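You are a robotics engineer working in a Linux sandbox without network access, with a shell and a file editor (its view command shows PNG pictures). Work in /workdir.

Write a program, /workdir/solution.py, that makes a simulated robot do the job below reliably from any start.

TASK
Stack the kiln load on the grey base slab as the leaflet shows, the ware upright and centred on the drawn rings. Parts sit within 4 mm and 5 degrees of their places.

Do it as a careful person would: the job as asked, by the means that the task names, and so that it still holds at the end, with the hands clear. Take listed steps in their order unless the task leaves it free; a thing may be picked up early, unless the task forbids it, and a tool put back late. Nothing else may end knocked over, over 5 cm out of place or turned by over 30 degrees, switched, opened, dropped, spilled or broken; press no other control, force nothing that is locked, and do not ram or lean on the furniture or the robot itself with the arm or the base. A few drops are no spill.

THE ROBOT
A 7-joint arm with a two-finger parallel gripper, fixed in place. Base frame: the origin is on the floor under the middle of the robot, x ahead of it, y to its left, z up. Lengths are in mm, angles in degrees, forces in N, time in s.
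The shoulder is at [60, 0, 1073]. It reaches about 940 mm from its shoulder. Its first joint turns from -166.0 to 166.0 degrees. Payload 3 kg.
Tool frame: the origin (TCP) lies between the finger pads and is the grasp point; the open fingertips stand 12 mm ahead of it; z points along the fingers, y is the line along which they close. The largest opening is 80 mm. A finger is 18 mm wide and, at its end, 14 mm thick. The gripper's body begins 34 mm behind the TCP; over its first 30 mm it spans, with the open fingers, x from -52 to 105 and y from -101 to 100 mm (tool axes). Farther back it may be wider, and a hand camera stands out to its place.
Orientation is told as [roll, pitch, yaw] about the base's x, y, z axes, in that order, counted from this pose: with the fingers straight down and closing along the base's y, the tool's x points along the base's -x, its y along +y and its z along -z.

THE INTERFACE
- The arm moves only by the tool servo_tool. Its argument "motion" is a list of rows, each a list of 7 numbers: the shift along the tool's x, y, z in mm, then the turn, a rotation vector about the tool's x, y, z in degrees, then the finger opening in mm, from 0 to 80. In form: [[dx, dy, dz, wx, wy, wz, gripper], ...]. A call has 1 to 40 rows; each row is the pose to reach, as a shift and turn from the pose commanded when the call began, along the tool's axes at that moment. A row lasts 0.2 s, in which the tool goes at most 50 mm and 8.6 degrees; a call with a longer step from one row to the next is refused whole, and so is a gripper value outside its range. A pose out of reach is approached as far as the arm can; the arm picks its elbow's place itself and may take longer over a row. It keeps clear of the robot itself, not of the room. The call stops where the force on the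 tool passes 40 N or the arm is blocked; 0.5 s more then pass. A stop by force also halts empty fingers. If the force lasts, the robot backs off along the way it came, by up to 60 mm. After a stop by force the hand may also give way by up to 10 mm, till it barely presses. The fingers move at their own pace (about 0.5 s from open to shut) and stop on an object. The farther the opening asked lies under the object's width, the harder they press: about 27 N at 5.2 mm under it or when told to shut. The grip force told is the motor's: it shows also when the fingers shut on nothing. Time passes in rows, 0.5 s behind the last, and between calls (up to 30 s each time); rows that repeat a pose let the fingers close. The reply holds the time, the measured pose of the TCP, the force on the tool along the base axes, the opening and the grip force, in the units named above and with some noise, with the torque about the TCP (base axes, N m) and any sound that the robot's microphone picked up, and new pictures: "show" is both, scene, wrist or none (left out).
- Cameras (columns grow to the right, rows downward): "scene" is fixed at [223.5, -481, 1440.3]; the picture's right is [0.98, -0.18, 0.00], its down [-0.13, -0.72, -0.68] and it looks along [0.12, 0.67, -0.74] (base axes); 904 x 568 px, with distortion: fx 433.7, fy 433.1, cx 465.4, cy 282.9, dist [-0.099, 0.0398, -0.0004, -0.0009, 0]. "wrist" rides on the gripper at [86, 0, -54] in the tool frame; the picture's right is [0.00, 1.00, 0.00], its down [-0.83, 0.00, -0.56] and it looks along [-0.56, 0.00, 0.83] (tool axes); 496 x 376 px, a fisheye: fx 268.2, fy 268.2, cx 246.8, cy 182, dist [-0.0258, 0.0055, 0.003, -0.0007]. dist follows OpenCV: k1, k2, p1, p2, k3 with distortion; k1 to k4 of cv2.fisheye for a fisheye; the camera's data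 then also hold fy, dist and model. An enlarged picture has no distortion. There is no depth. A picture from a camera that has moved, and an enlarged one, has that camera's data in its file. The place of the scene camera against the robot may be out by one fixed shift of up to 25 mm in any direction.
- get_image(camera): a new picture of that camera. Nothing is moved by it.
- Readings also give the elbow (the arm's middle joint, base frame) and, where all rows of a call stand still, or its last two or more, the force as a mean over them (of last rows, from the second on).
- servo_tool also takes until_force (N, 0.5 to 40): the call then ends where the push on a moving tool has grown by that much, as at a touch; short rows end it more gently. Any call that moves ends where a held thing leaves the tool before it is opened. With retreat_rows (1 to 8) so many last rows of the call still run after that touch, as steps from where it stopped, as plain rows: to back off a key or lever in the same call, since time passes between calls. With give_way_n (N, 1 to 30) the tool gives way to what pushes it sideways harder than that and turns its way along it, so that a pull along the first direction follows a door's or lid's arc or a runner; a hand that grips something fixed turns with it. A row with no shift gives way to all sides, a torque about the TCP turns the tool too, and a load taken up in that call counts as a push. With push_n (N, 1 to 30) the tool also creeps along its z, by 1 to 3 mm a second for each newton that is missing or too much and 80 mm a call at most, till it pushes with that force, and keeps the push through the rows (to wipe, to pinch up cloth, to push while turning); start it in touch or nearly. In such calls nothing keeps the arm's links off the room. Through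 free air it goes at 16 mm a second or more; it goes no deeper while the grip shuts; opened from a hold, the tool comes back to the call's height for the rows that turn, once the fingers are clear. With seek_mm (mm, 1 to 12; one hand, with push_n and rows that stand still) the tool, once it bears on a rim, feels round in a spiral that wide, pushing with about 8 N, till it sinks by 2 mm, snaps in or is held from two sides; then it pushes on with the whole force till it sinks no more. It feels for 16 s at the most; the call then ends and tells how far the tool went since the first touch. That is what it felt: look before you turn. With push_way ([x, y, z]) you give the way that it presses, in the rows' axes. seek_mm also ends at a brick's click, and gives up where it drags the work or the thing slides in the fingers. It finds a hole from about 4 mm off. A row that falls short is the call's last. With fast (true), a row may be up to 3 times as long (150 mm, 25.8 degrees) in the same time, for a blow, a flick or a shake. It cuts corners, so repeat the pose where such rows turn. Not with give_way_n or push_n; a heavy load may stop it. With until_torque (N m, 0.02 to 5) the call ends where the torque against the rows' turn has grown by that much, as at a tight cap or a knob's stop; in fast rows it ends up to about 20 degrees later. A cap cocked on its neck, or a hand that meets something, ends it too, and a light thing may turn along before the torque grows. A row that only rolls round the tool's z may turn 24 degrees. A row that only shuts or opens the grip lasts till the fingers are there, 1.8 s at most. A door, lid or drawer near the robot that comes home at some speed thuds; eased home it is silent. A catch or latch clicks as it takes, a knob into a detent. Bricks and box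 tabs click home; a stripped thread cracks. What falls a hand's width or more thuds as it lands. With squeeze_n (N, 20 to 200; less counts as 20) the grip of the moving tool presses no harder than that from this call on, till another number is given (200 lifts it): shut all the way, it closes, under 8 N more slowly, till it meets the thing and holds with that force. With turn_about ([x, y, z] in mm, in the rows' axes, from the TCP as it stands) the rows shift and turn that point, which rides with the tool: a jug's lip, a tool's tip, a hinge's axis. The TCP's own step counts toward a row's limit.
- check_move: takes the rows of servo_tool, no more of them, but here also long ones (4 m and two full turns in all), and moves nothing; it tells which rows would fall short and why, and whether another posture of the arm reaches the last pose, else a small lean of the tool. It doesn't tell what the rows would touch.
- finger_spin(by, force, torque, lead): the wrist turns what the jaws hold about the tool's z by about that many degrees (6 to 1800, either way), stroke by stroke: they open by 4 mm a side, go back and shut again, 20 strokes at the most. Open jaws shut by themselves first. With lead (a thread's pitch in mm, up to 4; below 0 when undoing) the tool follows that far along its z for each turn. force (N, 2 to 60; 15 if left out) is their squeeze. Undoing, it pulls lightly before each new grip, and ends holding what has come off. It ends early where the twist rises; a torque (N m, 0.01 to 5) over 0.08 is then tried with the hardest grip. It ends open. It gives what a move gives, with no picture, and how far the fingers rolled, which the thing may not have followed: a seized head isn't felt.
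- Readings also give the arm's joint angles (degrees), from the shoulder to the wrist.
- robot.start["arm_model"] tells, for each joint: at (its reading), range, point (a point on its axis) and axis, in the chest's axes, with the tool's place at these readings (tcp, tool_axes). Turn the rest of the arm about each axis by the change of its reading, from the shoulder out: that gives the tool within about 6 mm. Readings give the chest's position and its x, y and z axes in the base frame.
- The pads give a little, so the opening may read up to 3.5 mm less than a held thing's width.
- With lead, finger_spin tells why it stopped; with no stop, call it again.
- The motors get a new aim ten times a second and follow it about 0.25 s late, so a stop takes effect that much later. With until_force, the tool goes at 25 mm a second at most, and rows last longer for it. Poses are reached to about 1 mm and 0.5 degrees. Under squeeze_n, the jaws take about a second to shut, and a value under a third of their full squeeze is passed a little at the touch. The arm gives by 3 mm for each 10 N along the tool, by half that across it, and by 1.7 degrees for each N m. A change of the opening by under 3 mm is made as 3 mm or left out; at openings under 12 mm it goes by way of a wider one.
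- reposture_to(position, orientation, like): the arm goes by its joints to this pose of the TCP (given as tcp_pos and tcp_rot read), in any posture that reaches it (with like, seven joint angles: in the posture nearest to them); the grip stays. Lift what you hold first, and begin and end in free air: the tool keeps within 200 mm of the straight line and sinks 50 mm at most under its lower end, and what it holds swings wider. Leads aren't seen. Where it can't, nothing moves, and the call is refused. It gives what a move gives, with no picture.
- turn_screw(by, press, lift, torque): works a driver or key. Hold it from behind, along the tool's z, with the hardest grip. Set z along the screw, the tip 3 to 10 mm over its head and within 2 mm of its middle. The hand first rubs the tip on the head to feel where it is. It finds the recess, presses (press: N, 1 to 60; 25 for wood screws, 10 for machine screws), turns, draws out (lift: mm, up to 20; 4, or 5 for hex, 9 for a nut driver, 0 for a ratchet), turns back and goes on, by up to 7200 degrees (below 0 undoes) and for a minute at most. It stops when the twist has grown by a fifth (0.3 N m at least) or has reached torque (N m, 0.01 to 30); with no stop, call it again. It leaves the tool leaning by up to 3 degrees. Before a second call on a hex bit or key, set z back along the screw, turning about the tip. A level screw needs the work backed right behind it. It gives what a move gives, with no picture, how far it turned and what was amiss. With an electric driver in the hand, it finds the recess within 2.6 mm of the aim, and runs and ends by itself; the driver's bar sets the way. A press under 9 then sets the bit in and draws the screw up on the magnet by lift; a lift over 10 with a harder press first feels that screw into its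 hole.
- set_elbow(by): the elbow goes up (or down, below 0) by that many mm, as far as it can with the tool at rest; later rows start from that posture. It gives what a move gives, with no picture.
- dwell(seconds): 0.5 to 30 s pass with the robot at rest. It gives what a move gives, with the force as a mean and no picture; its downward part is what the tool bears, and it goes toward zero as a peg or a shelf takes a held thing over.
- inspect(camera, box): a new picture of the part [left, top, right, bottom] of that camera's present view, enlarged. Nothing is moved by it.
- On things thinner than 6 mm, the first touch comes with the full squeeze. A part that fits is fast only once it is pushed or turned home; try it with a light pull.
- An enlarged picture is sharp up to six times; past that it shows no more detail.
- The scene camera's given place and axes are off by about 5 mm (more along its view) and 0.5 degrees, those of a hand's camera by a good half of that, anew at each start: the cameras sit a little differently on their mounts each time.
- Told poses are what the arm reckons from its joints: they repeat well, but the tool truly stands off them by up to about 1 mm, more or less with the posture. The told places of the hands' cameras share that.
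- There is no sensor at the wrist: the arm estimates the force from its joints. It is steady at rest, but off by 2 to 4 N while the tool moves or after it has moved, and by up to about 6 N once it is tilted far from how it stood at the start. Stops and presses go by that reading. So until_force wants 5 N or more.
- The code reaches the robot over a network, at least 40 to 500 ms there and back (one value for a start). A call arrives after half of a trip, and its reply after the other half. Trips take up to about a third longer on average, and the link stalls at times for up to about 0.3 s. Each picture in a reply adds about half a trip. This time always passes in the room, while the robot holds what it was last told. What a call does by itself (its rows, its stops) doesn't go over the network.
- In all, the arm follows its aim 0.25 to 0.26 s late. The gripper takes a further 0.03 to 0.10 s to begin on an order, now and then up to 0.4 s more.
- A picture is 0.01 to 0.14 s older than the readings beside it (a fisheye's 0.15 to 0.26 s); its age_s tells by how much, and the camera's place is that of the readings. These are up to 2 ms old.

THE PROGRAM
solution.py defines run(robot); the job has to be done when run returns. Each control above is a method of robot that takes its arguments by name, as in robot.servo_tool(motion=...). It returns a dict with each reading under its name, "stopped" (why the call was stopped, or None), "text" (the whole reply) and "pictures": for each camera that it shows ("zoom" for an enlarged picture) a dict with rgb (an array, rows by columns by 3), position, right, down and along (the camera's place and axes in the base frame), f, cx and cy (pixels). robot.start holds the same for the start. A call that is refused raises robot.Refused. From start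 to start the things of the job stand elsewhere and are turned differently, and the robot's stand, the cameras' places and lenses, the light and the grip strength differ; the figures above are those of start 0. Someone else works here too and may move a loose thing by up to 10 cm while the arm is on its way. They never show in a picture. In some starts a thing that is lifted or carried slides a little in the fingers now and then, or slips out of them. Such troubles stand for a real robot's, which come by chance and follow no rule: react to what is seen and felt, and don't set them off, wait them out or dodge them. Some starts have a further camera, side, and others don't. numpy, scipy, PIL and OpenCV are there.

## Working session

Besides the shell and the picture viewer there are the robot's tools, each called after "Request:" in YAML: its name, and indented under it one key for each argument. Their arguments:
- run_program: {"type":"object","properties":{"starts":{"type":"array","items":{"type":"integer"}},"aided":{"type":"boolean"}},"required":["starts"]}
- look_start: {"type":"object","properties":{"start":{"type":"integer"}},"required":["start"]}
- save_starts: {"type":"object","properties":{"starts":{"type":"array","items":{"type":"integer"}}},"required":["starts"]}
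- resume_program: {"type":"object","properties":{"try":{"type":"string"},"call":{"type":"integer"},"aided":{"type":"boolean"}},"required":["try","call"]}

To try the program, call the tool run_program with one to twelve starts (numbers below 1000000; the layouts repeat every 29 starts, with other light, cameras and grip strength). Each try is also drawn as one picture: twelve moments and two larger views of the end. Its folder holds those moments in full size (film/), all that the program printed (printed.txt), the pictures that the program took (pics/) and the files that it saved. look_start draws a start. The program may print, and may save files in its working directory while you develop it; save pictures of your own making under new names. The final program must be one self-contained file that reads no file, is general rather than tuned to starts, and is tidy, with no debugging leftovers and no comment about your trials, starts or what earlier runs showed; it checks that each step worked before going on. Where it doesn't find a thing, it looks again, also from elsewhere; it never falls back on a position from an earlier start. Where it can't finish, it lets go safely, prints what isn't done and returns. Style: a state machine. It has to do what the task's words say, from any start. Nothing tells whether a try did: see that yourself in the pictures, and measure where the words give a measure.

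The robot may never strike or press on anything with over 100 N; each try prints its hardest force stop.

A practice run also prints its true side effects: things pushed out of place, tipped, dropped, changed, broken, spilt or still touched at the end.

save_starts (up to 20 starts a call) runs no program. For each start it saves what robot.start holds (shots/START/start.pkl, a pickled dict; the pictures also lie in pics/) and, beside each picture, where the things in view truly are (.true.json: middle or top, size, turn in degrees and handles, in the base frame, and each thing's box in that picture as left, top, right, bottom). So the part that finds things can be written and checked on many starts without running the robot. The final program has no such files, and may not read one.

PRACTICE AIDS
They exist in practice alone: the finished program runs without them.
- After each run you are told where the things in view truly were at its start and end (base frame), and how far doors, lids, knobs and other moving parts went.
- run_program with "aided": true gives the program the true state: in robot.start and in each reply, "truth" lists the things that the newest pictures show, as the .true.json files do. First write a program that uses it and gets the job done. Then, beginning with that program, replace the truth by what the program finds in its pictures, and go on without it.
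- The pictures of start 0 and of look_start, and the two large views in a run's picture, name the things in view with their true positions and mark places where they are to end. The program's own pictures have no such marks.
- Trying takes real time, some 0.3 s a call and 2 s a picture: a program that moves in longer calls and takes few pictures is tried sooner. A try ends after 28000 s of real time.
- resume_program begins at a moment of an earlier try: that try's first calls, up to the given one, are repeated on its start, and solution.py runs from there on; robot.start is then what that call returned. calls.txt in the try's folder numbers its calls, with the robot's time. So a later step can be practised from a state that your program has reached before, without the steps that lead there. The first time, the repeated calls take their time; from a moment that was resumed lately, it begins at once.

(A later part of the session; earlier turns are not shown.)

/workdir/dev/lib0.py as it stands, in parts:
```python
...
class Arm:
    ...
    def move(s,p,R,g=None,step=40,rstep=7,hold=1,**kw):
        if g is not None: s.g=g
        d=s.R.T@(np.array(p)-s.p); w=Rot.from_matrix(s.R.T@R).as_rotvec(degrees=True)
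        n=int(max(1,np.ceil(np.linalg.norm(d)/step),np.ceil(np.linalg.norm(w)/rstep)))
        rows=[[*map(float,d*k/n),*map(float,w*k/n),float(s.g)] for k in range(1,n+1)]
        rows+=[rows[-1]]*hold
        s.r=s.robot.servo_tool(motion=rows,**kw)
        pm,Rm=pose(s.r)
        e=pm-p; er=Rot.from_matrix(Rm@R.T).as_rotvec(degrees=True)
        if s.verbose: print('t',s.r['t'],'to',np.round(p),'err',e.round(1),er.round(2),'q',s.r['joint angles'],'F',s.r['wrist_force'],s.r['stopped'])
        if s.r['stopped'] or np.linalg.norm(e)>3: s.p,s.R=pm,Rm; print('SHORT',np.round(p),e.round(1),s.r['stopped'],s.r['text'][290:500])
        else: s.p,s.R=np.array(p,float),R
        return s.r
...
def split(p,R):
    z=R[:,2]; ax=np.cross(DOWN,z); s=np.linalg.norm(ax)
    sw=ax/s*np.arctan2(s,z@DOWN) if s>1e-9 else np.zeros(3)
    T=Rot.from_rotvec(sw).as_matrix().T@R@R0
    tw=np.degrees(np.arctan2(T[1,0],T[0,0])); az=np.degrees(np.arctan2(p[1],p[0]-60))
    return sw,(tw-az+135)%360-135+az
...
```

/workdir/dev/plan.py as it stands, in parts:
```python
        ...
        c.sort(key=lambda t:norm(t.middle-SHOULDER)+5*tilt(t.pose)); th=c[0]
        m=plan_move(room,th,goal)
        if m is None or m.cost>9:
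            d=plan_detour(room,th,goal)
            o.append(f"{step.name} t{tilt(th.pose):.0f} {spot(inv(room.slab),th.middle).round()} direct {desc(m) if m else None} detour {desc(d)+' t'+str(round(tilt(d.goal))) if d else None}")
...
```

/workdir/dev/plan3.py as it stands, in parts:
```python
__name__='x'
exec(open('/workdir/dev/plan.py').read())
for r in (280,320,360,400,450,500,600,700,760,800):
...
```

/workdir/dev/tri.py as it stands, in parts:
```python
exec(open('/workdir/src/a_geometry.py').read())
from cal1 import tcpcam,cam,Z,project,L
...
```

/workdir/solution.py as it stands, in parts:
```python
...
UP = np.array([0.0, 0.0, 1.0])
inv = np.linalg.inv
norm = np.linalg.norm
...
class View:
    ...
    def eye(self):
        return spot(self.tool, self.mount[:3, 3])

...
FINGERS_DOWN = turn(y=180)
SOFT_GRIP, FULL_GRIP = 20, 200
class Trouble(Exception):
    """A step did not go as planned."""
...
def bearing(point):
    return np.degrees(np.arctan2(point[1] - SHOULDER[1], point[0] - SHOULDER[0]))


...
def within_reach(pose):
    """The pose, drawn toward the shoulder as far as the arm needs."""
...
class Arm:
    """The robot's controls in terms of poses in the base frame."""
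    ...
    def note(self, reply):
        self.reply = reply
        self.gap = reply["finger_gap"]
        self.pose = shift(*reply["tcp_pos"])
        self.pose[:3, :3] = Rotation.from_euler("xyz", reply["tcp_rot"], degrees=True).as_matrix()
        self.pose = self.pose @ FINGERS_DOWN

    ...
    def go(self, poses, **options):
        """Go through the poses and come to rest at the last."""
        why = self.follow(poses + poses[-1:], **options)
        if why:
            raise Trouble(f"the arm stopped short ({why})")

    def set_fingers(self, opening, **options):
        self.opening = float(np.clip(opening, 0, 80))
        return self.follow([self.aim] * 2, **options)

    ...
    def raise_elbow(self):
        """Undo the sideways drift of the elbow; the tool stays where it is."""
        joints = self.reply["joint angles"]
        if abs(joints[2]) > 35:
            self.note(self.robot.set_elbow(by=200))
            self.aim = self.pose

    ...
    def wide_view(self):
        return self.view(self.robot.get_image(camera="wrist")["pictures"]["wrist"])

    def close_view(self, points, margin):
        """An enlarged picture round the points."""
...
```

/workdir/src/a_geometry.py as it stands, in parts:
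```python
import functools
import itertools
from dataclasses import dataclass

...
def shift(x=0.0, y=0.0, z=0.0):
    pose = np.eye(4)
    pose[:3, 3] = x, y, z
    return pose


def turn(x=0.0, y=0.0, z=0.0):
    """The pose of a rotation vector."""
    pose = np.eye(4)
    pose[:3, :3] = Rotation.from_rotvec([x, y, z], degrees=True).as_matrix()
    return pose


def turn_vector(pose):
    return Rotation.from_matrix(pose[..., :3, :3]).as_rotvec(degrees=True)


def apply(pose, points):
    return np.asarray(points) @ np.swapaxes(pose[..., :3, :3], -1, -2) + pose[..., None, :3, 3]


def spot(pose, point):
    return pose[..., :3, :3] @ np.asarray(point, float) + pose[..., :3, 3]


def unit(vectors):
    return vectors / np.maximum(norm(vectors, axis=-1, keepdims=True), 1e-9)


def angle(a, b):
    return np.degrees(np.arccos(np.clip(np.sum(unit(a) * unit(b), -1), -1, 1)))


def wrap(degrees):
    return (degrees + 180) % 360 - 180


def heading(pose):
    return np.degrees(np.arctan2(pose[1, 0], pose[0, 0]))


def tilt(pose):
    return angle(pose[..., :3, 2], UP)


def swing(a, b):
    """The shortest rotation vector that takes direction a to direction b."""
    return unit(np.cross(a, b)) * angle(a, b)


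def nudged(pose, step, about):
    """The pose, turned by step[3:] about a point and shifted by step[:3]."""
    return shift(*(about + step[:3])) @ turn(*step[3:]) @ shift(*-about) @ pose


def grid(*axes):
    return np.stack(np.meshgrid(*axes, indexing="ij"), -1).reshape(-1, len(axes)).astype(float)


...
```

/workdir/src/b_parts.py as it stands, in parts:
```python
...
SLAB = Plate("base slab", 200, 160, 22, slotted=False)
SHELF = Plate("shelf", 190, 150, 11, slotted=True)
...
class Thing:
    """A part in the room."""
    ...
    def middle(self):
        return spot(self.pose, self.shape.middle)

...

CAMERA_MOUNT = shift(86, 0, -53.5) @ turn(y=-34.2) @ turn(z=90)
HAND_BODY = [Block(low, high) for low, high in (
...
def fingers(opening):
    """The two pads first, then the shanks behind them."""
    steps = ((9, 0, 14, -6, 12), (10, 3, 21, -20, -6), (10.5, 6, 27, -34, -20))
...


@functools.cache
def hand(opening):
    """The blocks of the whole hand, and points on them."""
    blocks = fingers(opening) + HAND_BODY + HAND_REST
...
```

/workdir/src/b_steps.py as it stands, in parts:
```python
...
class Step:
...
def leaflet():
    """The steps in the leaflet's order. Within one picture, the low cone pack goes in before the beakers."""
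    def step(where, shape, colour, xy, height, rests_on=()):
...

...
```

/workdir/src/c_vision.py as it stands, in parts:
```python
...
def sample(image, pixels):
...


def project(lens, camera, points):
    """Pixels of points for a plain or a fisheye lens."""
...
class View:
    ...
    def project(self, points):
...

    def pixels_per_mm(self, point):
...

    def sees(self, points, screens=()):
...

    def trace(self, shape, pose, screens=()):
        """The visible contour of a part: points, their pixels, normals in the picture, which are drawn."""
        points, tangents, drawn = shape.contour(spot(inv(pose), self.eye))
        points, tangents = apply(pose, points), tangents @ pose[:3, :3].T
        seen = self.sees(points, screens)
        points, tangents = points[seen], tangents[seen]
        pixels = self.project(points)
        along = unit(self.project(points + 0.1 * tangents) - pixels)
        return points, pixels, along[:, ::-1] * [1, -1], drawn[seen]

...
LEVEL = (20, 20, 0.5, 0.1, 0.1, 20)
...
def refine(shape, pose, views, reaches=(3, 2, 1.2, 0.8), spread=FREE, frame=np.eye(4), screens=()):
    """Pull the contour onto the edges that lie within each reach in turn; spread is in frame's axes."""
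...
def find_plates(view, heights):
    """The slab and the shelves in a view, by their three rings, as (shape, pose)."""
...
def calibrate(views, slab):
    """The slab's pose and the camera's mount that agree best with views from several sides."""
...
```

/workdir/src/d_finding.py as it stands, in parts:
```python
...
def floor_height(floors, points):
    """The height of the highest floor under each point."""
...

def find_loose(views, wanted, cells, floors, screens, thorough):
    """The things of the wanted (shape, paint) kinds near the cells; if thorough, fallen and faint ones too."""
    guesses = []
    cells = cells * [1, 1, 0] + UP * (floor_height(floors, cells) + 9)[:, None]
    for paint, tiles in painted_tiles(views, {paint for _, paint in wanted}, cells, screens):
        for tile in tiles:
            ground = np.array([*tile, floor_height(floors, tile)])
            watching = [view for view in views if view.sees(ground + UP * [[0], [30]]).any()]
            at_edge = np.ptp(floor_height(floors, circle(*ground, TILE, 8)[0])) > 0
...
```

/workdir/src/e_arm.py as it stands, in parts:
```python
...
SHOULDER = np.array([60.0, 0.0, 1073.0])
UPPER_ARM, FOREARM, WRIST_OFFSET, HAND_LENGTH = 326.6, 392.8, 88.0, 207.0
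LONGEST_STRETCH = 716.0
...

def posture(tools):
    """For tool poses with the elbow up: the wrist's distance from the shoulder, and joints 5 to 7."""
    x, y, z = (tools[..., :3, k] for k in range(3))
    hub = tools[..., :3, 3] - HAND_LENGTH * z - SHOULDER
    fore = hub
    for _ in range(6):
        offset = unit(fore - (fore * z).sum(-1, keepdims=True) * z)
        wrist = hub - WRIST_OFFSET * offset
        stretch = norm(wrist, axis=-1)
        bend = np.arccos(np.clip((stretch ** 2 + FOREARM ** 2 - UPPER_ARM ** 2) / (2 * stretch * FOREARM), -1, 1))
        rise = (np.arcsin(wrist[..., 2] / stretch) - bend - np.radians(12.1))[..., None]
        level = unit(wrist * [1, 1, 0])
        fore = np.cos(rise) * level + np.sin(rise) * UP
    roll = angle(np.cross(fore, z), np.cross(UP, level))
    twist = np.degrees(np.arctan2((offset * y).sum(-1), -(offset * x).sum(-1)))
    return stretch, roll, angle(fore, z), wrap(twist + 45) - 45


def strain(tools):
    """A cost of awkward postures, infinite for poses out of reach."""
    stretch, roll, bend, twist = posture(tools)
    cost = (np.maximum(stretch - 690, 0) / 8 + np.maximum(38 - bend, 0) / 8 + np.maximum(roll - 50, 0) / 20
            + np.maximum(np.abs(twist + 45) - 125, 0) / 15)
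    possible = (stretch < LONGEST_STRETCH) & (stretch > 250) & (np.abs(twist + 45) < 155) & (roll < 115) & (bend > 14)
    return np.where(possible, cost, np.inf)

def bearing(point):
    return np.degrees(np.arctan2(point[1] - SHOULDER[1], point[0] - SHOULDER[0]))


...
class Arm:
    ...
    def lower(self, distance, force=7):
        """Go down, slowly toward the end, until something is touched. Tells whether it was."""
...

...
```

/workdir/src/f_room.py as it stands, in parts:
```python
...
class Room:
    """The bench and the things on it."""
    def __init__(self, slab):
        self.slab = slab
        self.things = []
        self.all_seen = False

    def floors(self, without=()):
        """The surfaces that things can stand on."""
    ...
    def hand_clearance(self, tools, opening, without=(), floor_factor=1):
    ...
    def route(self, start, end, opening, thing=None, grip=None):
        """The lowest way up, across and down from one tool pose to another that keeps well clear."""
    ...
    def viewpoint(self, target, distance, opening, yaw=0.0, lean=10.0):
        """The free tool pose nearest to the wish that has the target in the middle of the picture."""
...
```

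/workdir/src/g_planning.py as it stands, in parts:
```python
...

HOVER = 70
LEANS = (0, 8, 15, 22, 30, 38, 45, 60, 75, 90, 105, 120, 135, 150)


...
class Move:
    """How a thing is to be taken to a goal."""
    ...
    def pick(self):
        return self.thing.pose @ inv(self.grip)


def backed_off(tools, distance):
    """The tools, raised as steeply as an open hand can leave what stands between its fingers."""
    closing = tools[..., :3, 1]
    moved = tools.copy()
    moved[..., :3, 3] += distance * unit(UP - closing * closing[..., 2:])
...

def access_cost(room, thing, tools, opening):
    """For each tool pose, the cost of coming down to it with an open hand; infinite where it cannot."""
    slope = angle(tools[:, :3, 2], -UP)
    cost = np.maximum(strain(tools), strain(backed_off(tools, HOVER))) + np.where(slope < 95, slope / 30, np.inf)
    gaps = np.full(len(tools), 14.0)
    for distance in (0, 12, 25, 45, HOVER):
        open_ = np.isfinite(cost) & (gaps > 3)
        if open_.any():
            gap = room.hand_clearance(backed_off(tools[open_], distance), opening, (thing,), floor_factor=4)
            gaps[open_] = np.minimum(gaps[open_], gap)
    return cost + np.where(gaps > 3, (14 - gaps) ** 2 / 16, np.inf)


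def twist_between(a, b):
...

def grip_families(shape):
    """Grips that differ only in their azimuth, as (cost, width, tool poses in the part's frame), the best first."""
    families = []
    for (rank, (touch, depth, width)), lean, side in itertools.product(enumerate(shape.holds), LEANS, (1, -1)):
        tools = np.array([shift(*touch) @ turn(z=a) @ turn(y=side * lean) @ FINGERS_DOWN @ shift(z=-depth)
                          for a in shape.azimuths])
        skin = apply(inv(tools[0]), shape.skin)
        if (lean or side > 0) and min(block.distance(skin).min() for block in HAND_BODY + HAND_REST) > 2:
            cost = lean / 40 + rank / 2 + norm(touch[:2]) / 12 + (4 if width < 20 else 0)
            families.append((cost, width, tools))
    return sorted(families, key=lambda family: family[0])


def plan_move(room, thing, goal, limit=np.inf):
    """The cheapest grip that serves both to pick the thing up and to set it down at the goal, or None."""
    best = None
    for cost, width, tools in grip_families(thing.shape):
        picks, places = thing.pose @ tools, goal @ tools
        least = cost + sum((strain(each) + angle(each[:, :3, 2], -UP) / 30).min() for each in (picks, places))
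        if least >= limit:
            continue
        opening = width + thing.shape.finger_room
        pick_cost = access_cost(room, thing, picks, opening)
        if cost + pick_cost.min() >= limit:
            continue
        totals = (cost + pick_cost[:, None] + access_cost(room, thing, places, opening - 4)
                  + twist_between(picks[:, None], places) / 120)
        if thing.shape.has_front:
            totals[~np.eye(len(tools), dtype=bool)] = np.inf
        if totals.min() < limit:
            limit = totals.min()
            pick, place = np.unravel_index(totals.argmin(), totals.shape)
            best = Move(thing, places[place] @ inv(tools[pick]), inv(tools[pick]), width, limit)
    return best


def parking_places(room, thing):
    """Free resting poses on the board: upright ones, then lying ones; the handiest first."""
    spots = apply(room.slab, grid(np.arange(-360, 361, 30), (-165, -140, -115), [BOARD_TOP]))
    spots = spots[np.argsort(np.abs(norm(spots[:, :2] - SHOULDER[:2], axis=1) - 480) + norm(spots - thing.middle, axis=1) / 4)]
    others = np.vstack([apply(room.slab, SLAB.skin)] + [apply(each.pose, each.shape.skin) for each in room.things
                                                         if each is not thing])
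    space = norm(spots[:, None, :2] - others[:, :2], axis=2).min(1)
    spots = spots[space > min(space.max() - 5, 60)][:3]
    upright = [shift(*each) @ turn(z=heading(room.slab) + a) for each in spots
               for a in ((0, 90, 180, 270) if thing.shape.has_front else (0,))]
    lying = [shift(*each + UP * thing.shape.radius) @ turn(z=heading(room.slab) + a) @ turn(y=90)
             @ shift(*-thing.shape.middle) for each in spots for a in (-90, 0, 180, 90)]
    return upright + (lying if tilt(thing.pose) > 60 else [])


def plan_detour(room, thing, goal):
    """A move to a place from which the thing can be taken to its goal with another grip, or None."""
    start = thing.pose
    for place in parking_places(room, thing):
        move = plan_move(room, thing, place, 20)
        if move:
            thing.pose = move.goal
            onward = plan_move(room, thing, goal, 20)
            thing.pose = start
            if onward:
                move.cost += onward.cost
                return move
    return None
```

```bash
cd /workdir && python3 - <<'EOF'
s=open('src/e_arm.py').read()
old=s[s.index('def posture(tools)'):s.index('def bearing')]
s=s.replace(old,'''def posture(tools):
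    """For tool poses, with the arm in one plane: the wrist's distance from the shoulder,
    the plane's roll from the vertical, the bend of the wrist and the twist of the last joint."""
    x, y, z = (tools[..., :3, k] for k in range(3))
    hub = tools[..., :3, 3] - HAND_LENGTH * z - SHOULDER
    offset = unit(hub - (hub * z).sum(-1, keepdims=True) * z)
    wrist = hub - WRIST_OFFSET * offset
    stretch = norm(wrist, axis=-1)
    droop = np.arccos(np.clip((stretch ** 2 + FOREARM ** 2 - UPPER_ARM ** 2) / (2 * stretch * FOREARM), -1, 1))
    bend = np.degrees(np.arctan2((wrist * offset).sum(-1), (wrist * z).sum(-1)) - droop) - 12.1
    twist = np.degrees(np.arctan2((offset * y).sum(-1), -(offset * x).sum(-1)))
    return stretch, angle(np.cross(hub, z), np.cross(UP, hub)), bend, wrap(twist + 45) - 45


def strain(tools):
    """A cost of awkward postures, infinite for poses out of reach."""
    stretch, roll, bend, twist = posture(tools)
    cost = (np.maximum(stretch - 690, 0) / 8 + np.maximum(-bend, 0) / 12 + np.maximum(roll - 20, 0) / 15
            + np.maximum(np.abs(twist + 45) - 125, 0) / 15)
    possible = (stretch < LONGEST_STRETCH) & (stretch > 215) & (np.abs(twist + 45) < 155) & (roll < 100) & (bend > -27)
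    return np.where(possible, cost, np.inf)


''')
open('src/e_arm.py','w').write(s)

s=open('src/g_planning.py').read()
old=s[s.index('def plan_move('):s.index('def parking_places')]
s=s.replace(old,'''def direct_moves(room, thing, goal):
    """Moves whose grip serves both to pick the thing up and to set it down at the goal, the cheapest first."""
    def least_cost(family):
        cost, _, tools = family
        return cost + sum(posture_cost(pose @ tools).min() for pose in (thing.pose, goal))

    ready = []
    for family in sorted(grip_families(thing.shape), key=least_cost):
        while ready and ready[0].cost <= least_cost(family):
            yield ready.pop(0)
        if least_cost(family) > DEAREST:
            return
        cost, width, tools = family
        picks, places, opening = thing.pose @ tools, goal @ tools, width + thing.shape.finger_room
        pick_cost = cost + access_cost(room, thing, picks, opening)
        if pick_cost.min() < DEAREST:
            totals = pick_cost[:, None] + access_cost(room, thing, places, opening - 4)
            totals += twist_between(picks[:, None], places) / 120
            if thing.shape.has_front:
                totals[~np.eye(len(tools), dtype=bool)] = np.inf
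            for pick in np.argsort(totals.min(1))[:12:3]:
                place = totals[pick].argmin()
                ready.append(Move(thing, places[place] @ inv(tools[pick]), inv(tools[pick]), width, totals[pick, place]))
            ready = sorted((move for move in ready if move.cost < DEAREST), key=lambda move: move.cost)
    yield from ready


''')
old=s[s.index('def plan_detour('):]
s=s.replace(old,'''def detours(room, thing, goal):
    """Moves to a place from which the thing can be taken to its goal with another grip."""
    start = thing.pose
    for place in parking_places(room, thing):
        for move in itertools.islice(direct_moves(room, thing, place), 3):
            thing.pose = move.goal
            onward = next(direct_moves(room, thing, goal), None)
            thing.pose = start
            if not onward:
                break
            move.cost += onward.cost
            yield move
''')
s=s.replace('''def access_cost(room, thing, tools, opening):
    """For each tool pose, the cost of coming down to it with an open hand; infinite where it cannot."""
    slope = angle(tools[:, :3, 2], -UP)
    cost = np.maximum(strain(tools), strain(backed_off(tools, HOVER))) + np.where(slope < 95, slope / 30, np.inf)
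''','''def posture_cost(tools):
    slope = angle(tools[:, :3, 2], -UP)
    return np.maximum(strain(tools), strain(backed_off(tools, HOVER))) + np.where(slope < 95, slope / 30, np.inf)


def access_cost(room, thing, tools, opening):
    """For each tool pose, the cost of coming down to it with an open hand; infinite where it cannot."""
    cost = posture_cost(tools)
''')
s=s.replace("HOVER = 70\n","HOVER = 70\nDEAREST = 25\n")
s=s.replace('''def grip_families(shape):
    """Grips that differ only in their azimuth, as (cost, width, tool poses in the part's frame), the best first."""''','''@functools.cache
def grip_families(shape):
    """Sets of grips that differ only in their azimuth, as (cost, width, tool poses in the part's frame)."""''')
s=s.replace("    return sorted(families, key=lambda family: family[0])\n","    return families\n")
open('src/g_planning.py','w').write(s)
s=open('dev/plan.py').read()
s=s.replace("plan_move(room,th,goal)","next(direct_moves(room,th,goal),None)").replace("plan_detour(room,th,goal)","next(detours(room,th,goal),None)")
open('dev/plan.py','w').write(s)
EOF
export OMP_NUM_THREADS=1 OPENBLAS_NUM_THREADS=1; (python3 dev/plan.py $(seq 0 14) > /tmp/a.txt 2>&1 & python3 dev/plan.py $(seq 15 28) > /tmp/b.txt 2>&1; wait); cat /tmp/a.txt /tmp/b.txt
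```

```text
0 6s right short prop t90 [-463.  -79.  -22.] direct None detour c17.6 w25 lean90 z30 slope1 t90
    front cone pack t0 c6.7 w42 lean15 z20 slope15
1 7s yellow pot t0 [-152.   56.   -5.] direct c9.7 w48 lean22 z24 slope22 detour c7.2 w48 lean15 z25 slope15 t0
    front cone pack t27 c6.0 w42 lean0 z20 slope27
    upper shelf t0 [-315.   30.    5.] direct c11.2 w54 lean30 z-0 slope30 detour None
2 3s front cone pack t34 [ 279. -225.   -2.] direct None detour c3.7 w42 lean38 z19 slope7 t0
    upper shelf t0 c5.0 w34 lean30 z-0 slope30
3 3s front cone pack t0 [182. -82.   3.] direct c11.8 w42 lean0 z20 slope0 detour c3.8 w42 lean0 z19 slope0 t0
4 3s front cone pack t28 [ 183. -226.   -3.] direct None detour c3.8 w42 lean30 z18 slope13 t0
5 2s 
6 7s right short prop t90 [-469. -161.  -22.] direct None detour None
    right saucer t0 [-194.   66.  -16.] direct None detour None
    front cone pack t0 [138. -14.   3.] direct None detour c11.0 w42 lean22 z20 slope22 t0
    upper shelf t0 [-315.   30.    5.] direct c9.8 w54 lean30 z-0 slope30 detour None
7 2s upper shelf t0 c5.0 w34 lean30 z-0 slope30
8 2s 
9 2s 
10 4s upper shelf t0 [-315.   30.    5.] direct c9.8 w54 lean30 z-0 slope30 detour None
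11 3s upper shelf t0 c5.6 w34 lean30 z-0 slope30
12 4s yellow pot t45 c8.8 w48 lean30 z24 slope16
13 3s 
14 3s 
15 5s green pot t44 c5.3 w48 lean22 z24 slope24
    upper shelf t0 c5.6 w34 lean30 z-0 slope30
16 8s right short prop t90 [-462. -122.  -22.] direct None detour c19.5 w25 lean105 z28 slope16 t90
    front cone pack t0 [200. -91.   3.] direct c11.4 w42 lean0 z20 slope0 detour c3.6 w42 lean8 z19 slope8 t0
17 4s upper shelf t0 [-315.   30.    5.] direct c9.8 w54 lean22 z0 slope22 detour None
18 2s 
19 5s green pot t37 c5.4 w48 lean22 z21 slope16
    front cone pack t0 [148. -27.   3.] direct None detour c3.7 w42 lean15 z19 slope15 t0
20 6s front cone pack t0 [ -13. -130.    3.] direct c9.4 w42 lean0 z19 slope0 detour c6.2 w42 lean8 z19 slope8 t0
21 4s blue pot t0 c5.3 w48 lean30 z21 slope30
22 4s right short prop t90 [-201. -263.  -22.] direct c21.9 w12 lean60 z63 slope30 detour c17.7 w12 lean60 z63 slope30 t0
    front cone pack t30 c5.2 w42 lean8 z20 slope23
    upper shelf t0 c5.6 w34 lean30 z-0 slope30
23 3s 
24 3s 
25 3s upper shelf t0 c5.0 w34 lean30 z-0 slope30
26 6s front cone pack t34 [ 272. -225.   -2.] direct c9.1 w42 lean15 z20 slope20 detour c6.6 w42 lean15 z19 slope22 t0
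    upper shelf t0 [-315.   30.    5.] direct c9.8 w54 lean30 z-0 slope30 detour None
27 2s 
28 4s upper shelf t0 [-315.   30.    5.] direct c9.8 w54 lean30 z-0 slope30 detour None
```

```bash
cd /workdir && cat > src/h_job.py <<'EOF'


# ---------------------------------------------------------------- the job

PLACED_MM, PLACED_DEGREES = 2.2, 3.0
TOLERANCE_MM, TOLERANCE_DEGREES = 3.7, 4.7
MOST_SETBACKS = 30
ABOVE_SEAT = 32
STILL_THERE = 1.15
SHAKY = (3, 3, 3, 6, 6, 6)
IN_FINGERS = (3, 0.5, 3, 1, 10, 10)


class Loader:
    """A state machine: each state is a method that returns the next one."""

    def __init__(self, robot):
        self.arm = Arm(robot)
        self.steps = leaflet()
        self.room = self.step = self.move = None
        self.holding = False
        self.last_seen = []
        self.setbacks = 0

    def run(self):
        state = self.find_slab
        while state:
            try:
                state = state()
            except (Trouble, self.arm.robot.Refused) as trouble:
                print(f"{state.__name__}: {trouble}")
                self.setbacks += 1
                state = self.recover if self.setbacks < MOST_SETBACKS else self.give_up

    # ---- states: getting to know the bench

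    def find_slab(self):
        arm = self.arm
        near = sorted((15, 40, 65), key=lambda side: abs(side - bearing(arm.pose[:3, 3])))
        for radius, side in itertools.product((460, 400), (*near, -10)):
            tool = shift(*SHOULDER) @ turn(z=side) @ shift(radius, 0, 20) @ FINGERS_DOWN
            arm.go([tool])
            view = arm.close_view(spot(tool @ CAMERA_MOUNT, UP * 430), 230)
            for shape, pose in find_plates(view, np.arange(700, 831, 10)):
                if shape is SLAB:
                    self.room = Room(pose)
                    return self.measure_slab
        print("The base slab is not to be seen.")
        return self.give_up

    def measure_slab(self):
        """Find the slab's pose, the camera's mount and the colour of the light."""
        room, arm = self.room, self.arm
        views = [self.look_at(room.slab[:3, 3], distance, 125, yaw, lean)
                 for yaw, lean, distance in ((-60, 10, 260), (60, 20, 240), (150, 20, 240), (0, 0, 270))]
        result = calibrate(views, room.slab)
        if result is None:
            self.room = None
            raise Trouble("the slab does not show clearly")
        room.slab, arm.mount = result
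        top = apply(room.slab, grid(np.arange(-90, 91, 15), np.arange(-70, 71, 14), [0]))
        arm.grey = np.median(np.vstack([sample(view.colours, view.project(top[view.sees(top)]))
                                        for view in views]), 0)[1:]
        return self.search

    def search(self):
        """Look for whatever is missing: first where it was last seen, then all along the bench."""
        room = self.room
        rounds = [[(place, 300, yaw) for yaw in (-45, 45)] for place in self.last_seen]
        for y, distance, yaw in ((-55, 350, 0), (30, 300, 40), (-150, 300, -40), (-40, 300, 120)):
            stations = [(spot(room.slab, [x, y, 0]), distance, yaw) for x in np.linspace(-380, 340, 5)]
            rounds.append(stations[::1 if spot(inv(room.slab), self.arm.pose[:3, 3])[0] < 0 else -1])
        self.last_seen = []
        for stations in rounds:
            room.all_seen = False
            self.take_stock([self.look_at(place, distance, 0.56 * distance, yaw) for place, distance, yaw in stations])
            if not self.missing():
                break
        room.all_seen = True
        return self.choose if room.felt else self.feel_slab

    def feel_slab(self):
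        """The pictures leave the height a little open; a light touch of the fingertips settles it."""
        room, arm = self.room, self.arm
        tools = np.array([room.slab @ turn(z=a) @ FINGERS_DOWN @ shift(z=-FINGERTIP) for a in range(0, 360, 15)])
        cost = posture_cost(tools) - room.hand_clearance(backed_off(tools, 25), 40) / 5
        tool = tools[cost.argmin()]
        arm.opening = 40
        self.travel(backed_off(tool, 30))
        if arm.lower(38, force=6):
            rise = arm.pose[2, 3] - tool[2, 3]
            if abs(rise) < 5:
                room.slab, arm.mount = shift(z=rise) @ room.slab, shift(z=-rise) @ arm.mount
                for thing in room.things:
                    thing.pose = shift(z=rise) @ thing.pose
        room.felt = True
        arm.go([backed_off(tool, HOVER)])
        return self.choose

    # ---- states: one part after the other

    def choose(self):
        """Take the first step that is not done, and a thing and a move for it."""
        self.step = next((step for step in self.open_steps() if not self.done(step)), None)
        if self.step is None:
            return self.finish
        self.move = self.plan(self.step)
        if self.move is None:
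            print(f"There is no way to bring the {self.step.name} to its place.")
            return self.give_up
        return self.approach

    def approach(self):
        arm, move = self.arm, self.move
        planned = move.pick
        arm.opening = move.opening
        self.travel(backed_off(planned, HOVER))
        self.views = [arm.wide_view()]
        if not self.all_there(self.views, move.thing):
            return self.search
        distance, degrees = difference(planned, move.pick)
        if self.done(self.step) or distance > 4 or degrees > 6:
            return self.choose
        return self.grip

    def grip(self):
        arm, move, thing = self.arm, self.move, self.move.thing
        arm.go([backed_off(move.pick, 35)])
        arm.go([move.pick], until_force=10)
        self.views.append(arm.wide_view())
        if not self.all_there(self.views[1:], thing, self.views):
            arm.go([backed_off(arm.aim, HOVER)])
            return self.search
        if difference(arm.aim, move.pick)[0] > 1:
            arm.go([move.pick])
        arm.set_fingers(0, squeeze_n=SOFT_GRIP if thing.shape.fragile else FULL_GRIP)
        move.grip = inv(arm.pose) @ thing.pose
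        self.holding = True
        self.check_hold()
        return self.carry

    def carry(self):
        """Bring the thing over its goal, and see how it sits in the fingers."""
        room, arm, move, thing = self.room, self.arm, self.move, self.move.thing
        for _ in range(3):
            expected = move.grip
            self.travel(backed_off(move.place, ABOVE_SEAT))
            self.check_hold()
            move.grip = inv(arm.pose) @ self.held_pose(arm.wide_view())
            distance, degrees = difference(expected, move.grip, thing.shape)
            if distance < 3 and degrees < 4:
                return self.set_down
            if not replan_place(room, move, arm.pose):
                break
        raise Trouble(f"the {thing.shape.name} sits badly in the fingers")

    def set_down(self):
        arm, move, thing = self.arm, self.move, self.move.thing
        arm.go([backed_off(move.place, ABOVE_SEAT - 8)])
        arm.lower(ABOVE_SEAT - 8 + 3)
        self.check_hold()
        height = arm.pose[2, 3] - move.place[2, 3]
        if height > 3.5:
            raise Trouble(f"the {thing.shape.name} stops {height:.0f} mm above its seat")
        thing.pose = move.goal
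        self.release()
        return self.check

    def check(self):
        """See where the thing has come to stand."""
        thing = self.move.thing
        if difference(self.move.goal, self.goal(self.step), thing.shape)[0] < 1:
            self.step.thing = thing
            self.step.tries += 1
        return self.choose if self.all_there([self.arm.wide_view()], thing) else self.search

    # ---- states: trouble and the end

    def recover(self):
        arm, move = self.arm, self.move
        if self.room is None:
            return self.find_slab
        if self.holding and abs(arm.gap - move.width) < 6:
            arm.go([shift(z=ABOVE_SEAT) @ arm.aim])
            return self.carry
        if self.holding:
            self.holding = False
            self.forget(move.thing, arm.pose[:3, 3])
            arm.set_fingers(move.opening)
        arm.go([within_reach(backed_off(arm.aim, HOVER))])
        return self.search

    def give_up(self):
        with contextlib.suppress(Trouble, self.arm.robot.Refused):
            if self.holding:
                self.arm.lower(300)
                self.release()
        return self.finish

    def finish(self):
        with contextlib.suppress(Trouble, self.arm.robot.Refused):
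            if self.room:
                self.travel(self.room.viewpoint(spot(self.room.slab, [0, -40, 147]), 300, self.arm.opening))
        undone = [step.name for step in self.steps if not (self.room and self.done(step, strict=False))]
        print("Not done: " + ", ".join(undone) if undone else "The kiln load is stacked.")

    # ---- what is where

    def missing(self):
        """The kinds of parts, as (shape, paint), whose whereabouts are not known."""
        kinds = Counter((step.shape, step.colour) for step in self.steps)
        kinds.subtract((thing.shape, thing.colour) for thing in self.room.things)
        return list(kinds.elements())

    def forget(self, thing, place):
        self.room.things.remove(thing)
        self.last_seen.append(np.array([*place[:2], self.room.slab[2, 3]]))

    def take_stock(self, views):
        """Drop the things that the views no longer show, and add those that they do."""
        room = self.room
        self.all_there(views)
        self.last_seen = []
        for view in views:
            if (SHELF, "grey") in self.missing():
                for shape, pose in find_plates(view, [room.slab[2, 3] + 5]):
                    if shape is SHELF and all(norm(thing.middle - pose[:3, 3]) > 100
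                                              for thing in room.things if thing.shape is SHELF):
                        room.things.append(Thing(SHELF, "grey", refine(SHELF, pose, views)))
        cells = apply(room.slab, grid(np.arange(-600, 421, 6), np.arange(-260, 141, 6), [0]))
        for thorough in (False, True):
            wanted = [kind for kind in self.missing() if kind[0] is not SHELF]
            room.things += find_loose(views, wanted, cells, room.floors(), room.screens(), thorough)
        for thing in room.things:
            thing.pose = settled(thing.pose, room.floors((thing,)))

    def all_there(self, views, chief=None, chief_views=None):
        """Check the known things against the views; the chief one is measured anew."""
        room, there = self.room, True
        covered = [step.thing for step in self.steps if step not in self.open_steps()]
        for thing in list(room.things):
            screens, core = room.screens((thing,)), apply(thing.pose, thing.shape.core)
            clear = [view for view in views if thing is chief or view.shows_well(core, screens)]
            if clear and thing not in covered:
                pose = refine(thing.shape, thing.pose, chief_views if chief_views and thing is chief else clear,
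                              (3, 2, 1.2, 0.8), LEVEL if tilt(thing.pose) < 0.1 else SHAKY, screens=screens)
                if match(thing.shape, thing.colour, pose, clear, screens) < STILL_THERE:
                    self.forget(thing, thing.middle)
                    there = False
                elif thing is chief:
                    thing.pose = pose
        return there

    def held_pose(self, view):
        room, move, thing = self.room, self.move, self.move.thing
        screens = room.screens((thing,))
        fits = [refine(thing.shape, view.tool @ nudged(move.grip, np.array([x, 0, z, 0, swivel, 0]), np.zeros(3)),
                       [view], (4, 2.5, 1.5, 0.8), IN_FINGERS, view.tool, screens)
                for x, z, swivel in ((0, 0, 0), (0, 6, 0), (0, 3, 12), (0, 3, -12))]
        scores = [match(thing.shape, thing.colour, pose, [view], screens) for pose in fits]
        scores[0] += 0.04
        if max(scores) < STILL_THERE:
            raise Trouble(f"the {thing.shape.name} does not show in the fingers")
        return fits[np.argmax(scores)]

    # ---- what is done

    def open_steps(self):
        """The steps whose parts do not yet lie under a shelf."""
        shelves = [k for k, step in enumerate(self.steps) if step.shape is SHELF and step.thing in self.room.things]
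        return self.steps[max(shelves, default=0):]

    def goal(self, step):
        """The step's place, moved along with the parts that carry it."""
        place = self.room.slab @ step.place
        offsets = [under.thing.pose[:2, 3] - (self.room.slab @ under.place)[:2, 3] for under in step.rests_on]
        return shift(*np.mean(offsets, 0)) @ place if offsets else place

    def done(self, step, strict=True):
        if step.thing not in self.room.things or not all(under.thing for under in step.rests_on):
            return False
        distance, degrees = difference(step.thing.pose, self.goal(step), step.shape)
        if strict and step.tries < 3:
            return distance < PLACED_MM and degrees < PLACED_DEGREES
        return distance < TOLERANCE_MM and degrees < TOLERANCE_DEGREES

    def plan(self, step):
        room, goal = self.room, self.goal(step)
        taken = [each.thing for each in self.steps if each is not step]
        things = [thing for thing in room.things
                  if (thing.shape, thing.colour) == (step.shape, step.colour) and thing not in taken]
        things = [thing for thing in things if norm(thing.middle[:2] - goal[:2, 3]) < 40] or things
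        moves = heapq.merge(*(direct_moves(room, thing, goal) for thing in things), key=lambda move: move.cost)
        best = next(filter(self.can_do, moves), None)
        if best is None or best.cost > 9:
            moves = itertools.chain(*(detours(room, thing, goal) for thing in things))
            other = next(filter(self.can_do, moves), None)
            if other and (best is None or other.cost + 3 < best.cost):
                return other
        return best

    def can_do(self, move):
        ends = (backed_off(move.pick, HOVER), move.pick, backed_off(move.place, HOVER), move.place)
        return self.arm.can_reach(list(ends))

    # ---- moving

    def travel(self, tool):
        arm, move = self.arm, self.move
        load = (move.thing, move.grip) if self.holding else ()
        arm.go(self.room.route(arm.aim, tool, max(arm.gap, arm.opening), *load))

    def look_at(self, place, distance, margin, yaw, lean=10):
        self.arm.opening = 80
        self.travel(self.room.viewpoint(place, distance, 80, yaw, lean))
        self.arm.raise_elbow()
        return self.arm.close_view(place, margin)

    def check_hold(self):
        if abs(self.arm.gap - self.move.width) > 6:
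            raise Trouble(f"the {self.move.thing.shape.name} is not in the fingers")

    def release(self):
        arm = self.arm
        self.holding = False
        arm.set_fingers(self.move.opening - 4)
        arm.go([within_reach(backed_off(arm.aim, HOVER))])


def run(robot):
    Loader(robot).run()
EOF
python3 - <<'EOF'
s=open('src/a_geometry.py').read()
s=s.replace("import functools\nimport itertools\n","import contextlib\nimport functools\nimport heapq\nimport itertools\nfrom collections import Counter\n")
s=s.replace('''def grid(*axes)''','''def difference(a, b, shape=None):
    """The distance and the angle between two poses; a round part's spin about its axis does not count."""
    if shape and not shape.has_front:
        return norm(a[:3, 3] - b[:3, 3]), angle(a[:3, 2], b[:3, 2])
    return norm(a[:3, 3] - b[:3, 3]), norm(turn_vector(inv(a) @ b))


def grid(*axes)''')
open('src/a_geometry.py','w').write(s)
s=open('src/b_parts.py').read()
s=s.replace("CAMERA_MOUNT = shift","FINGERTIP = 12\nCAMERA_MOUNT = shift")
open('src/b_parts.py','w').write(s)
s=open('src/c_vision.py').read()
s=s.replace('''    def trace(self''','''    def shows_well(self, points, screens):
        return self.pixels_per_mm(points.mean(0)) > 0.75 and self.sees(points, screens).mean() > 0.9

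    def trace(self''')
open('src/c_vision.py','w').write(s)
s=open('src/d_finding.py').read()
s=s.replace('''def find_loose(''','''def settled(pose, floors):
    """A nearly upright pose made quite upright, and set on the floor if it is just at it."""
    if tilt(pose) > 9:
        return pose
    pose = nudged(pose, np.r_[0, 0, 0, swing(pose[:3, 2], UP)], spot(pose, UP * 15))
    gap = pose[2, 3] - floor_height(floors, pose[:3, 3])
    return shift(z=-gap) @ pose if abs(gap) < 3 else pose


def find_loose(''')
open('src/d_finding.py','w').write(s)
s=open('src/f_room.py').read()
s=s.replace("        self.all_seen = False\n","        self.all_seen = self.felt = False\n")
open('src/f_room.py','w').write(s)
s=open('src/g_planning.py').read()
s=s.replace('''        return self.thing.pose @ inv(self.grip)

''','''        return self.thing.pose @ inv(self.grip)

    @property
    def place(self):
        return self.goal @ inv(self.grip)

''')
s=s.replace('''def parking_places''','''def replan_place(room, move, tool):
    """Turn the goal about its axis to suit a grip that has changed. Tells whether the hand fits there."""
    spins = (0,) if move.thing.shape.has_front else range(0, 360, 5)
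    goals = move.goal @ np.array([turn(z=spin) for spin in spins])
    places = goals @ inv(move.grip)
    cost = access_cost(room, move.thing, places, move.opening - 4) + twist_between(tool, places) / 120
    if np.isfinite(cost.min()):
        move.goal = goals[cost.argmin()]
    return np.isfinite(cost.min())


def parking_places''')
open('src/g_planning.py','w').write(s)
EOF
cat > dev/trace.py <<'EOF'


# ================= DEV ONLY
import pickle,time,os
np.set_printoptions(suppress=True,precision=1,linewidth=200)
LOG=[]; TXT=[]; JOB=[None]; T0=time.time(); C0=time.process_time()
def say(*a): TXT.append(' '.join(str(x) for x in a))
def rel(p):
    s=JOB[0].room.slab if JOB[0] and JOB[0].room else np.eye(4); q=inv(s)@p
    return f"{q[:3,3].round(1)} t{tilt(q):.1f} h{heading(q):.0f}"
_view=Arm.view
def view(self,picture):
    v=_view(self,picture); pic=dict(picture); pic['rgb']=cv2.imencode('.jpg',picture['rgb'],[1,96])[1]; j=JOB[0]
    LOG.append(dict(tag=STATE[0],pic=pic,tool=self.pose,gap=self.gap,mount=self.mount,grey=self.grey,slab=j.room.slab if j.room else None,
        things=[(t.shape.name,t.colour,t.pose) for t in j.room.things] if j.room else [],holding=j.holding,
        move=(j.room.things.index(j.move.thing) if j.move.thing in j.room.things else -1,j.move.grip,j.move.goal) if j.move else None))
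    say('   view',len(LOG)-1); return v
Arm.view=view; STATE=['']
_note=Arm.note; NCALL=[0]
def note(self,reply):
    _note(self,reply); NCALL[0]+=1
    if JOB[0]: say('   t%.1f'%reply['t'],rel(self.pose@FINGERS_DOWN),'gap',reply['finger_gap'],'gf',reply['finger_force'],'F',reply['wrist_force'],'q',np.round(reply['joint angles']).astype(int).tolist(),reply['stopped'] or '',[l for l in reply['text'].split('\n') if 'sound' in l or 'reach' in l or 'heard' in l])
Arm.note=note
_match=match
def match(shape,paint,pose,views,screens=()):
    m=_match(shape,paint,pose,views,screens)
    if VERB[0]: VERB[0].append(f"{shape.name[:5]}{paint[0]}={m:.2f}")
    return m
VERB=[None]
def wrapstate(name):
    f=getattr(Loader,name)
    def g(self):
        JOB[0]=self; STATE[0]=name; say(name.upper(),self.step.name if self.step else '',f'[{time.time()-T0:.0f}s cpu {time.process_time()-C0:.0f}]')
        try: r=f(self)
        except Exception as e: say('   !!',repr(e)); raise
        if name=='choose' and self.move and self.step:
            m=self.move; say('   plan',m.thing.shape.name,rel(m.thing.pose),'->',rel(m.goal),f'cost {m.cost:.1f} w{m.width} lean {angle(inv(m.grip)[:3,2],-UP):.0f}')
        if name=='search': say('   missing',[(s.name,c) for s,c in self.missing()]); [say('     ',t.shape.name,t.colour,rel(t.pose),round(getattr(t,'score',0),2)) for t in self.room.things]
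        if name in('measure_slab','feel_slab'): d=inv(CAMERA_MOUNT)@self.arm.mount; say('   slab',self.room.slab[:3,3],round(heading(self.room.slab),2),'mount',d[:3,3],turn_vector(d))
        return r
    g.__name__=name; setattr(Loader,name,g)
for n in 'find_slab measure_slab search feel_slab choose approach grip carry set_down check recover give_up finish'.split():
    if hasattr(Loader,n): wrapstate(n)
_all=Loader.all_there
def all_there(self,views,chief=None,*a,**k):
    VERB[0]=['   seen']; p=chief.pose if chief else None
    r=_all(self,views,chief,*a,**k); say(*VERB[0]); VERB[0]=None
    if chief: say('   chief',rel(chief.pose),'moved %.1f %.1f'%difference(p,chief.pose,chief.shape))
    if not r: say('   LOST',[(s.name,c) for s,c in self.missing()])
    return r
Loader.all_there=all_there
_held=Loader.held_pose
def held_pose(self,view):
    VERB[0]=['   held']
    try: p=_held(self,view)
    finally: say(*VERB[0]); VERB[0]=None
    g=inv(view.tool)@p; e=g@inv(self.move.grip); say('   inhand shift',g[:3,3]-self.move.grip[:3,3],'swing',swing(self.move.grip[:3,2],g[:3,2]),'spin',turn_vector(e)[2].round(1)); return p
Loader.held_pose=held_pose
_can=Arm.can_reach
def can_reach(self,poses):
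    r=_can(self,poses)
    if not r: say('   cannot reach')
    return r
Arm.can_reach=can_reach
_run=run
def run(robot):
    try: _run(robot)
    finally:
        say(f'END {time.time()-T0:.0f}s cpu {time.process_time()-C0:.0f}')
        j=JOB[0]
        for s in j.steps:
            if s.thing: say('  ',s.name,s.tries,(inv(j.room.slab@s.place)@s.thing.pose)[:3,3])
        open('trace.txt','w').write('\n'.join(TXT)+'\n'); pickle.dump(LOG,open('log.pkl','wb'))
EOF
cat > dev/build.sh <<'EOF'
#!/bin/sh
cd /workdir; if [ "$1" = final ]; then cat src/*.py > solution.py; else cat src/*.py dev/trace.py $1 > solution.py; fi; python3 -c "exec(open('solution.py').read())" && wc -l solution.py
EOF
chmod +x dev/build.sh; dev/build.sh
```

```text
1531 solution.py
```

Request:
run_program:
  starts: [5]

```text
start 5: the program ran to its end; ended at 664 s after 335 calls; force stops 2, the hardest at 85 N; side effects: ks tall on the floor; picture: runs/009_start5/film.png
truly, at the start (base frame, mm): short kiln prop middle [489.0, 526.0, 777.0], turned 29.0 degrees; short kiln prop middle [424.0, 426.0, 777.0], turned -146.0 degrees; short kiln prop middle [379.0, 508.0, 777.0], turned -177.0 degrees; slotted kiln shelf middle [600.0, 445.0, 763.0], turned -90.0 degrees; tall kiln prop middle [375.0, 86.0, 789.0], turned -174.0 degrees; tall kiln prop middle [631.0, -57.0, 789.0], turned -58.0 degrees; tall kiln prop middle [460.0, 25.0, 789.0], turned -148.0 degrees; slotted kiln shelf middle [600.0, -185.0, 763.0], turned -90.0 degrees; unfired pinch pot middle [555.0, 290.0, 759.0], turned -90.0 degrees; unfired pinch pot middle [466.0, 327.0, 760.0], turned 66.0 degrees; unfired pinch pot middle [640.0, 290.0, 759.0], turned -90.0 degrees; drip saucer middle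 [374.0, 29.0, 748.0], turned -100.0 degrees; unfired beaker middle [555.0, -30.0, 771.0], turned -90.0 degrees; drip saucer middle [407.0, -144.0, 748.0], turned 165.0 degrees; unfired beaker middle [407.0, -50.0, 771.0], turned -95.0 degrees; cone pack middle [422.0, -227.0, 767.0], turned 42.0 degrees
truly, at the end (base frame, mm): short kiln prop middle [514.0, 55.0, 799.0], turned 173.0 degrees; slotted kiln shelf middle [600.0, 445.0, 763.0], turned -90.0 degrees; tall kiln prop middle [127.0, 237.0, 13.0], turned 25.0 degrees; tall kiln prop middle [514.0, 204.0, 872.0], turned -28.0 degrees; tall kiln prop middle [626.0, 130.0, 872.0], turned -139.0 degrees; slotted kiln shelf middle [570.0, 130.0, 819.0], turned -90.0 degrees; unfired pinch pot middle [612.0, 67.0, 782.0], turned 34.0 degrees; drip saucer middle [612.0, 193.0, 831.0], turned -101.0 degrees; unfired beaker middle [611.0, 193.0, 859.0], turned -70.0 degrees; drip saucer middle [612.0, 66.0, 831.0], turned 155.0 degrees; unfired beaker middle [407.0, -50.0, 771.0], turned -95.0 degrees; cone pack middle [522.0, 131.0, 850.0], turned -90.0 degrees; unfired salt dish middle [349.0, 286.0, 749.0], turned 63.0 degrees; base slab middle [570.0, 130.0, 757.0], turned -90.0 degrees; kiln stack board middle [525.0, 130.0, 744.0], turned -90.0 degrees
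There is no way to bring the right tall prop to its place.
Not done: right tall prop, blue beaker, upper shelf, yellow bowl
```

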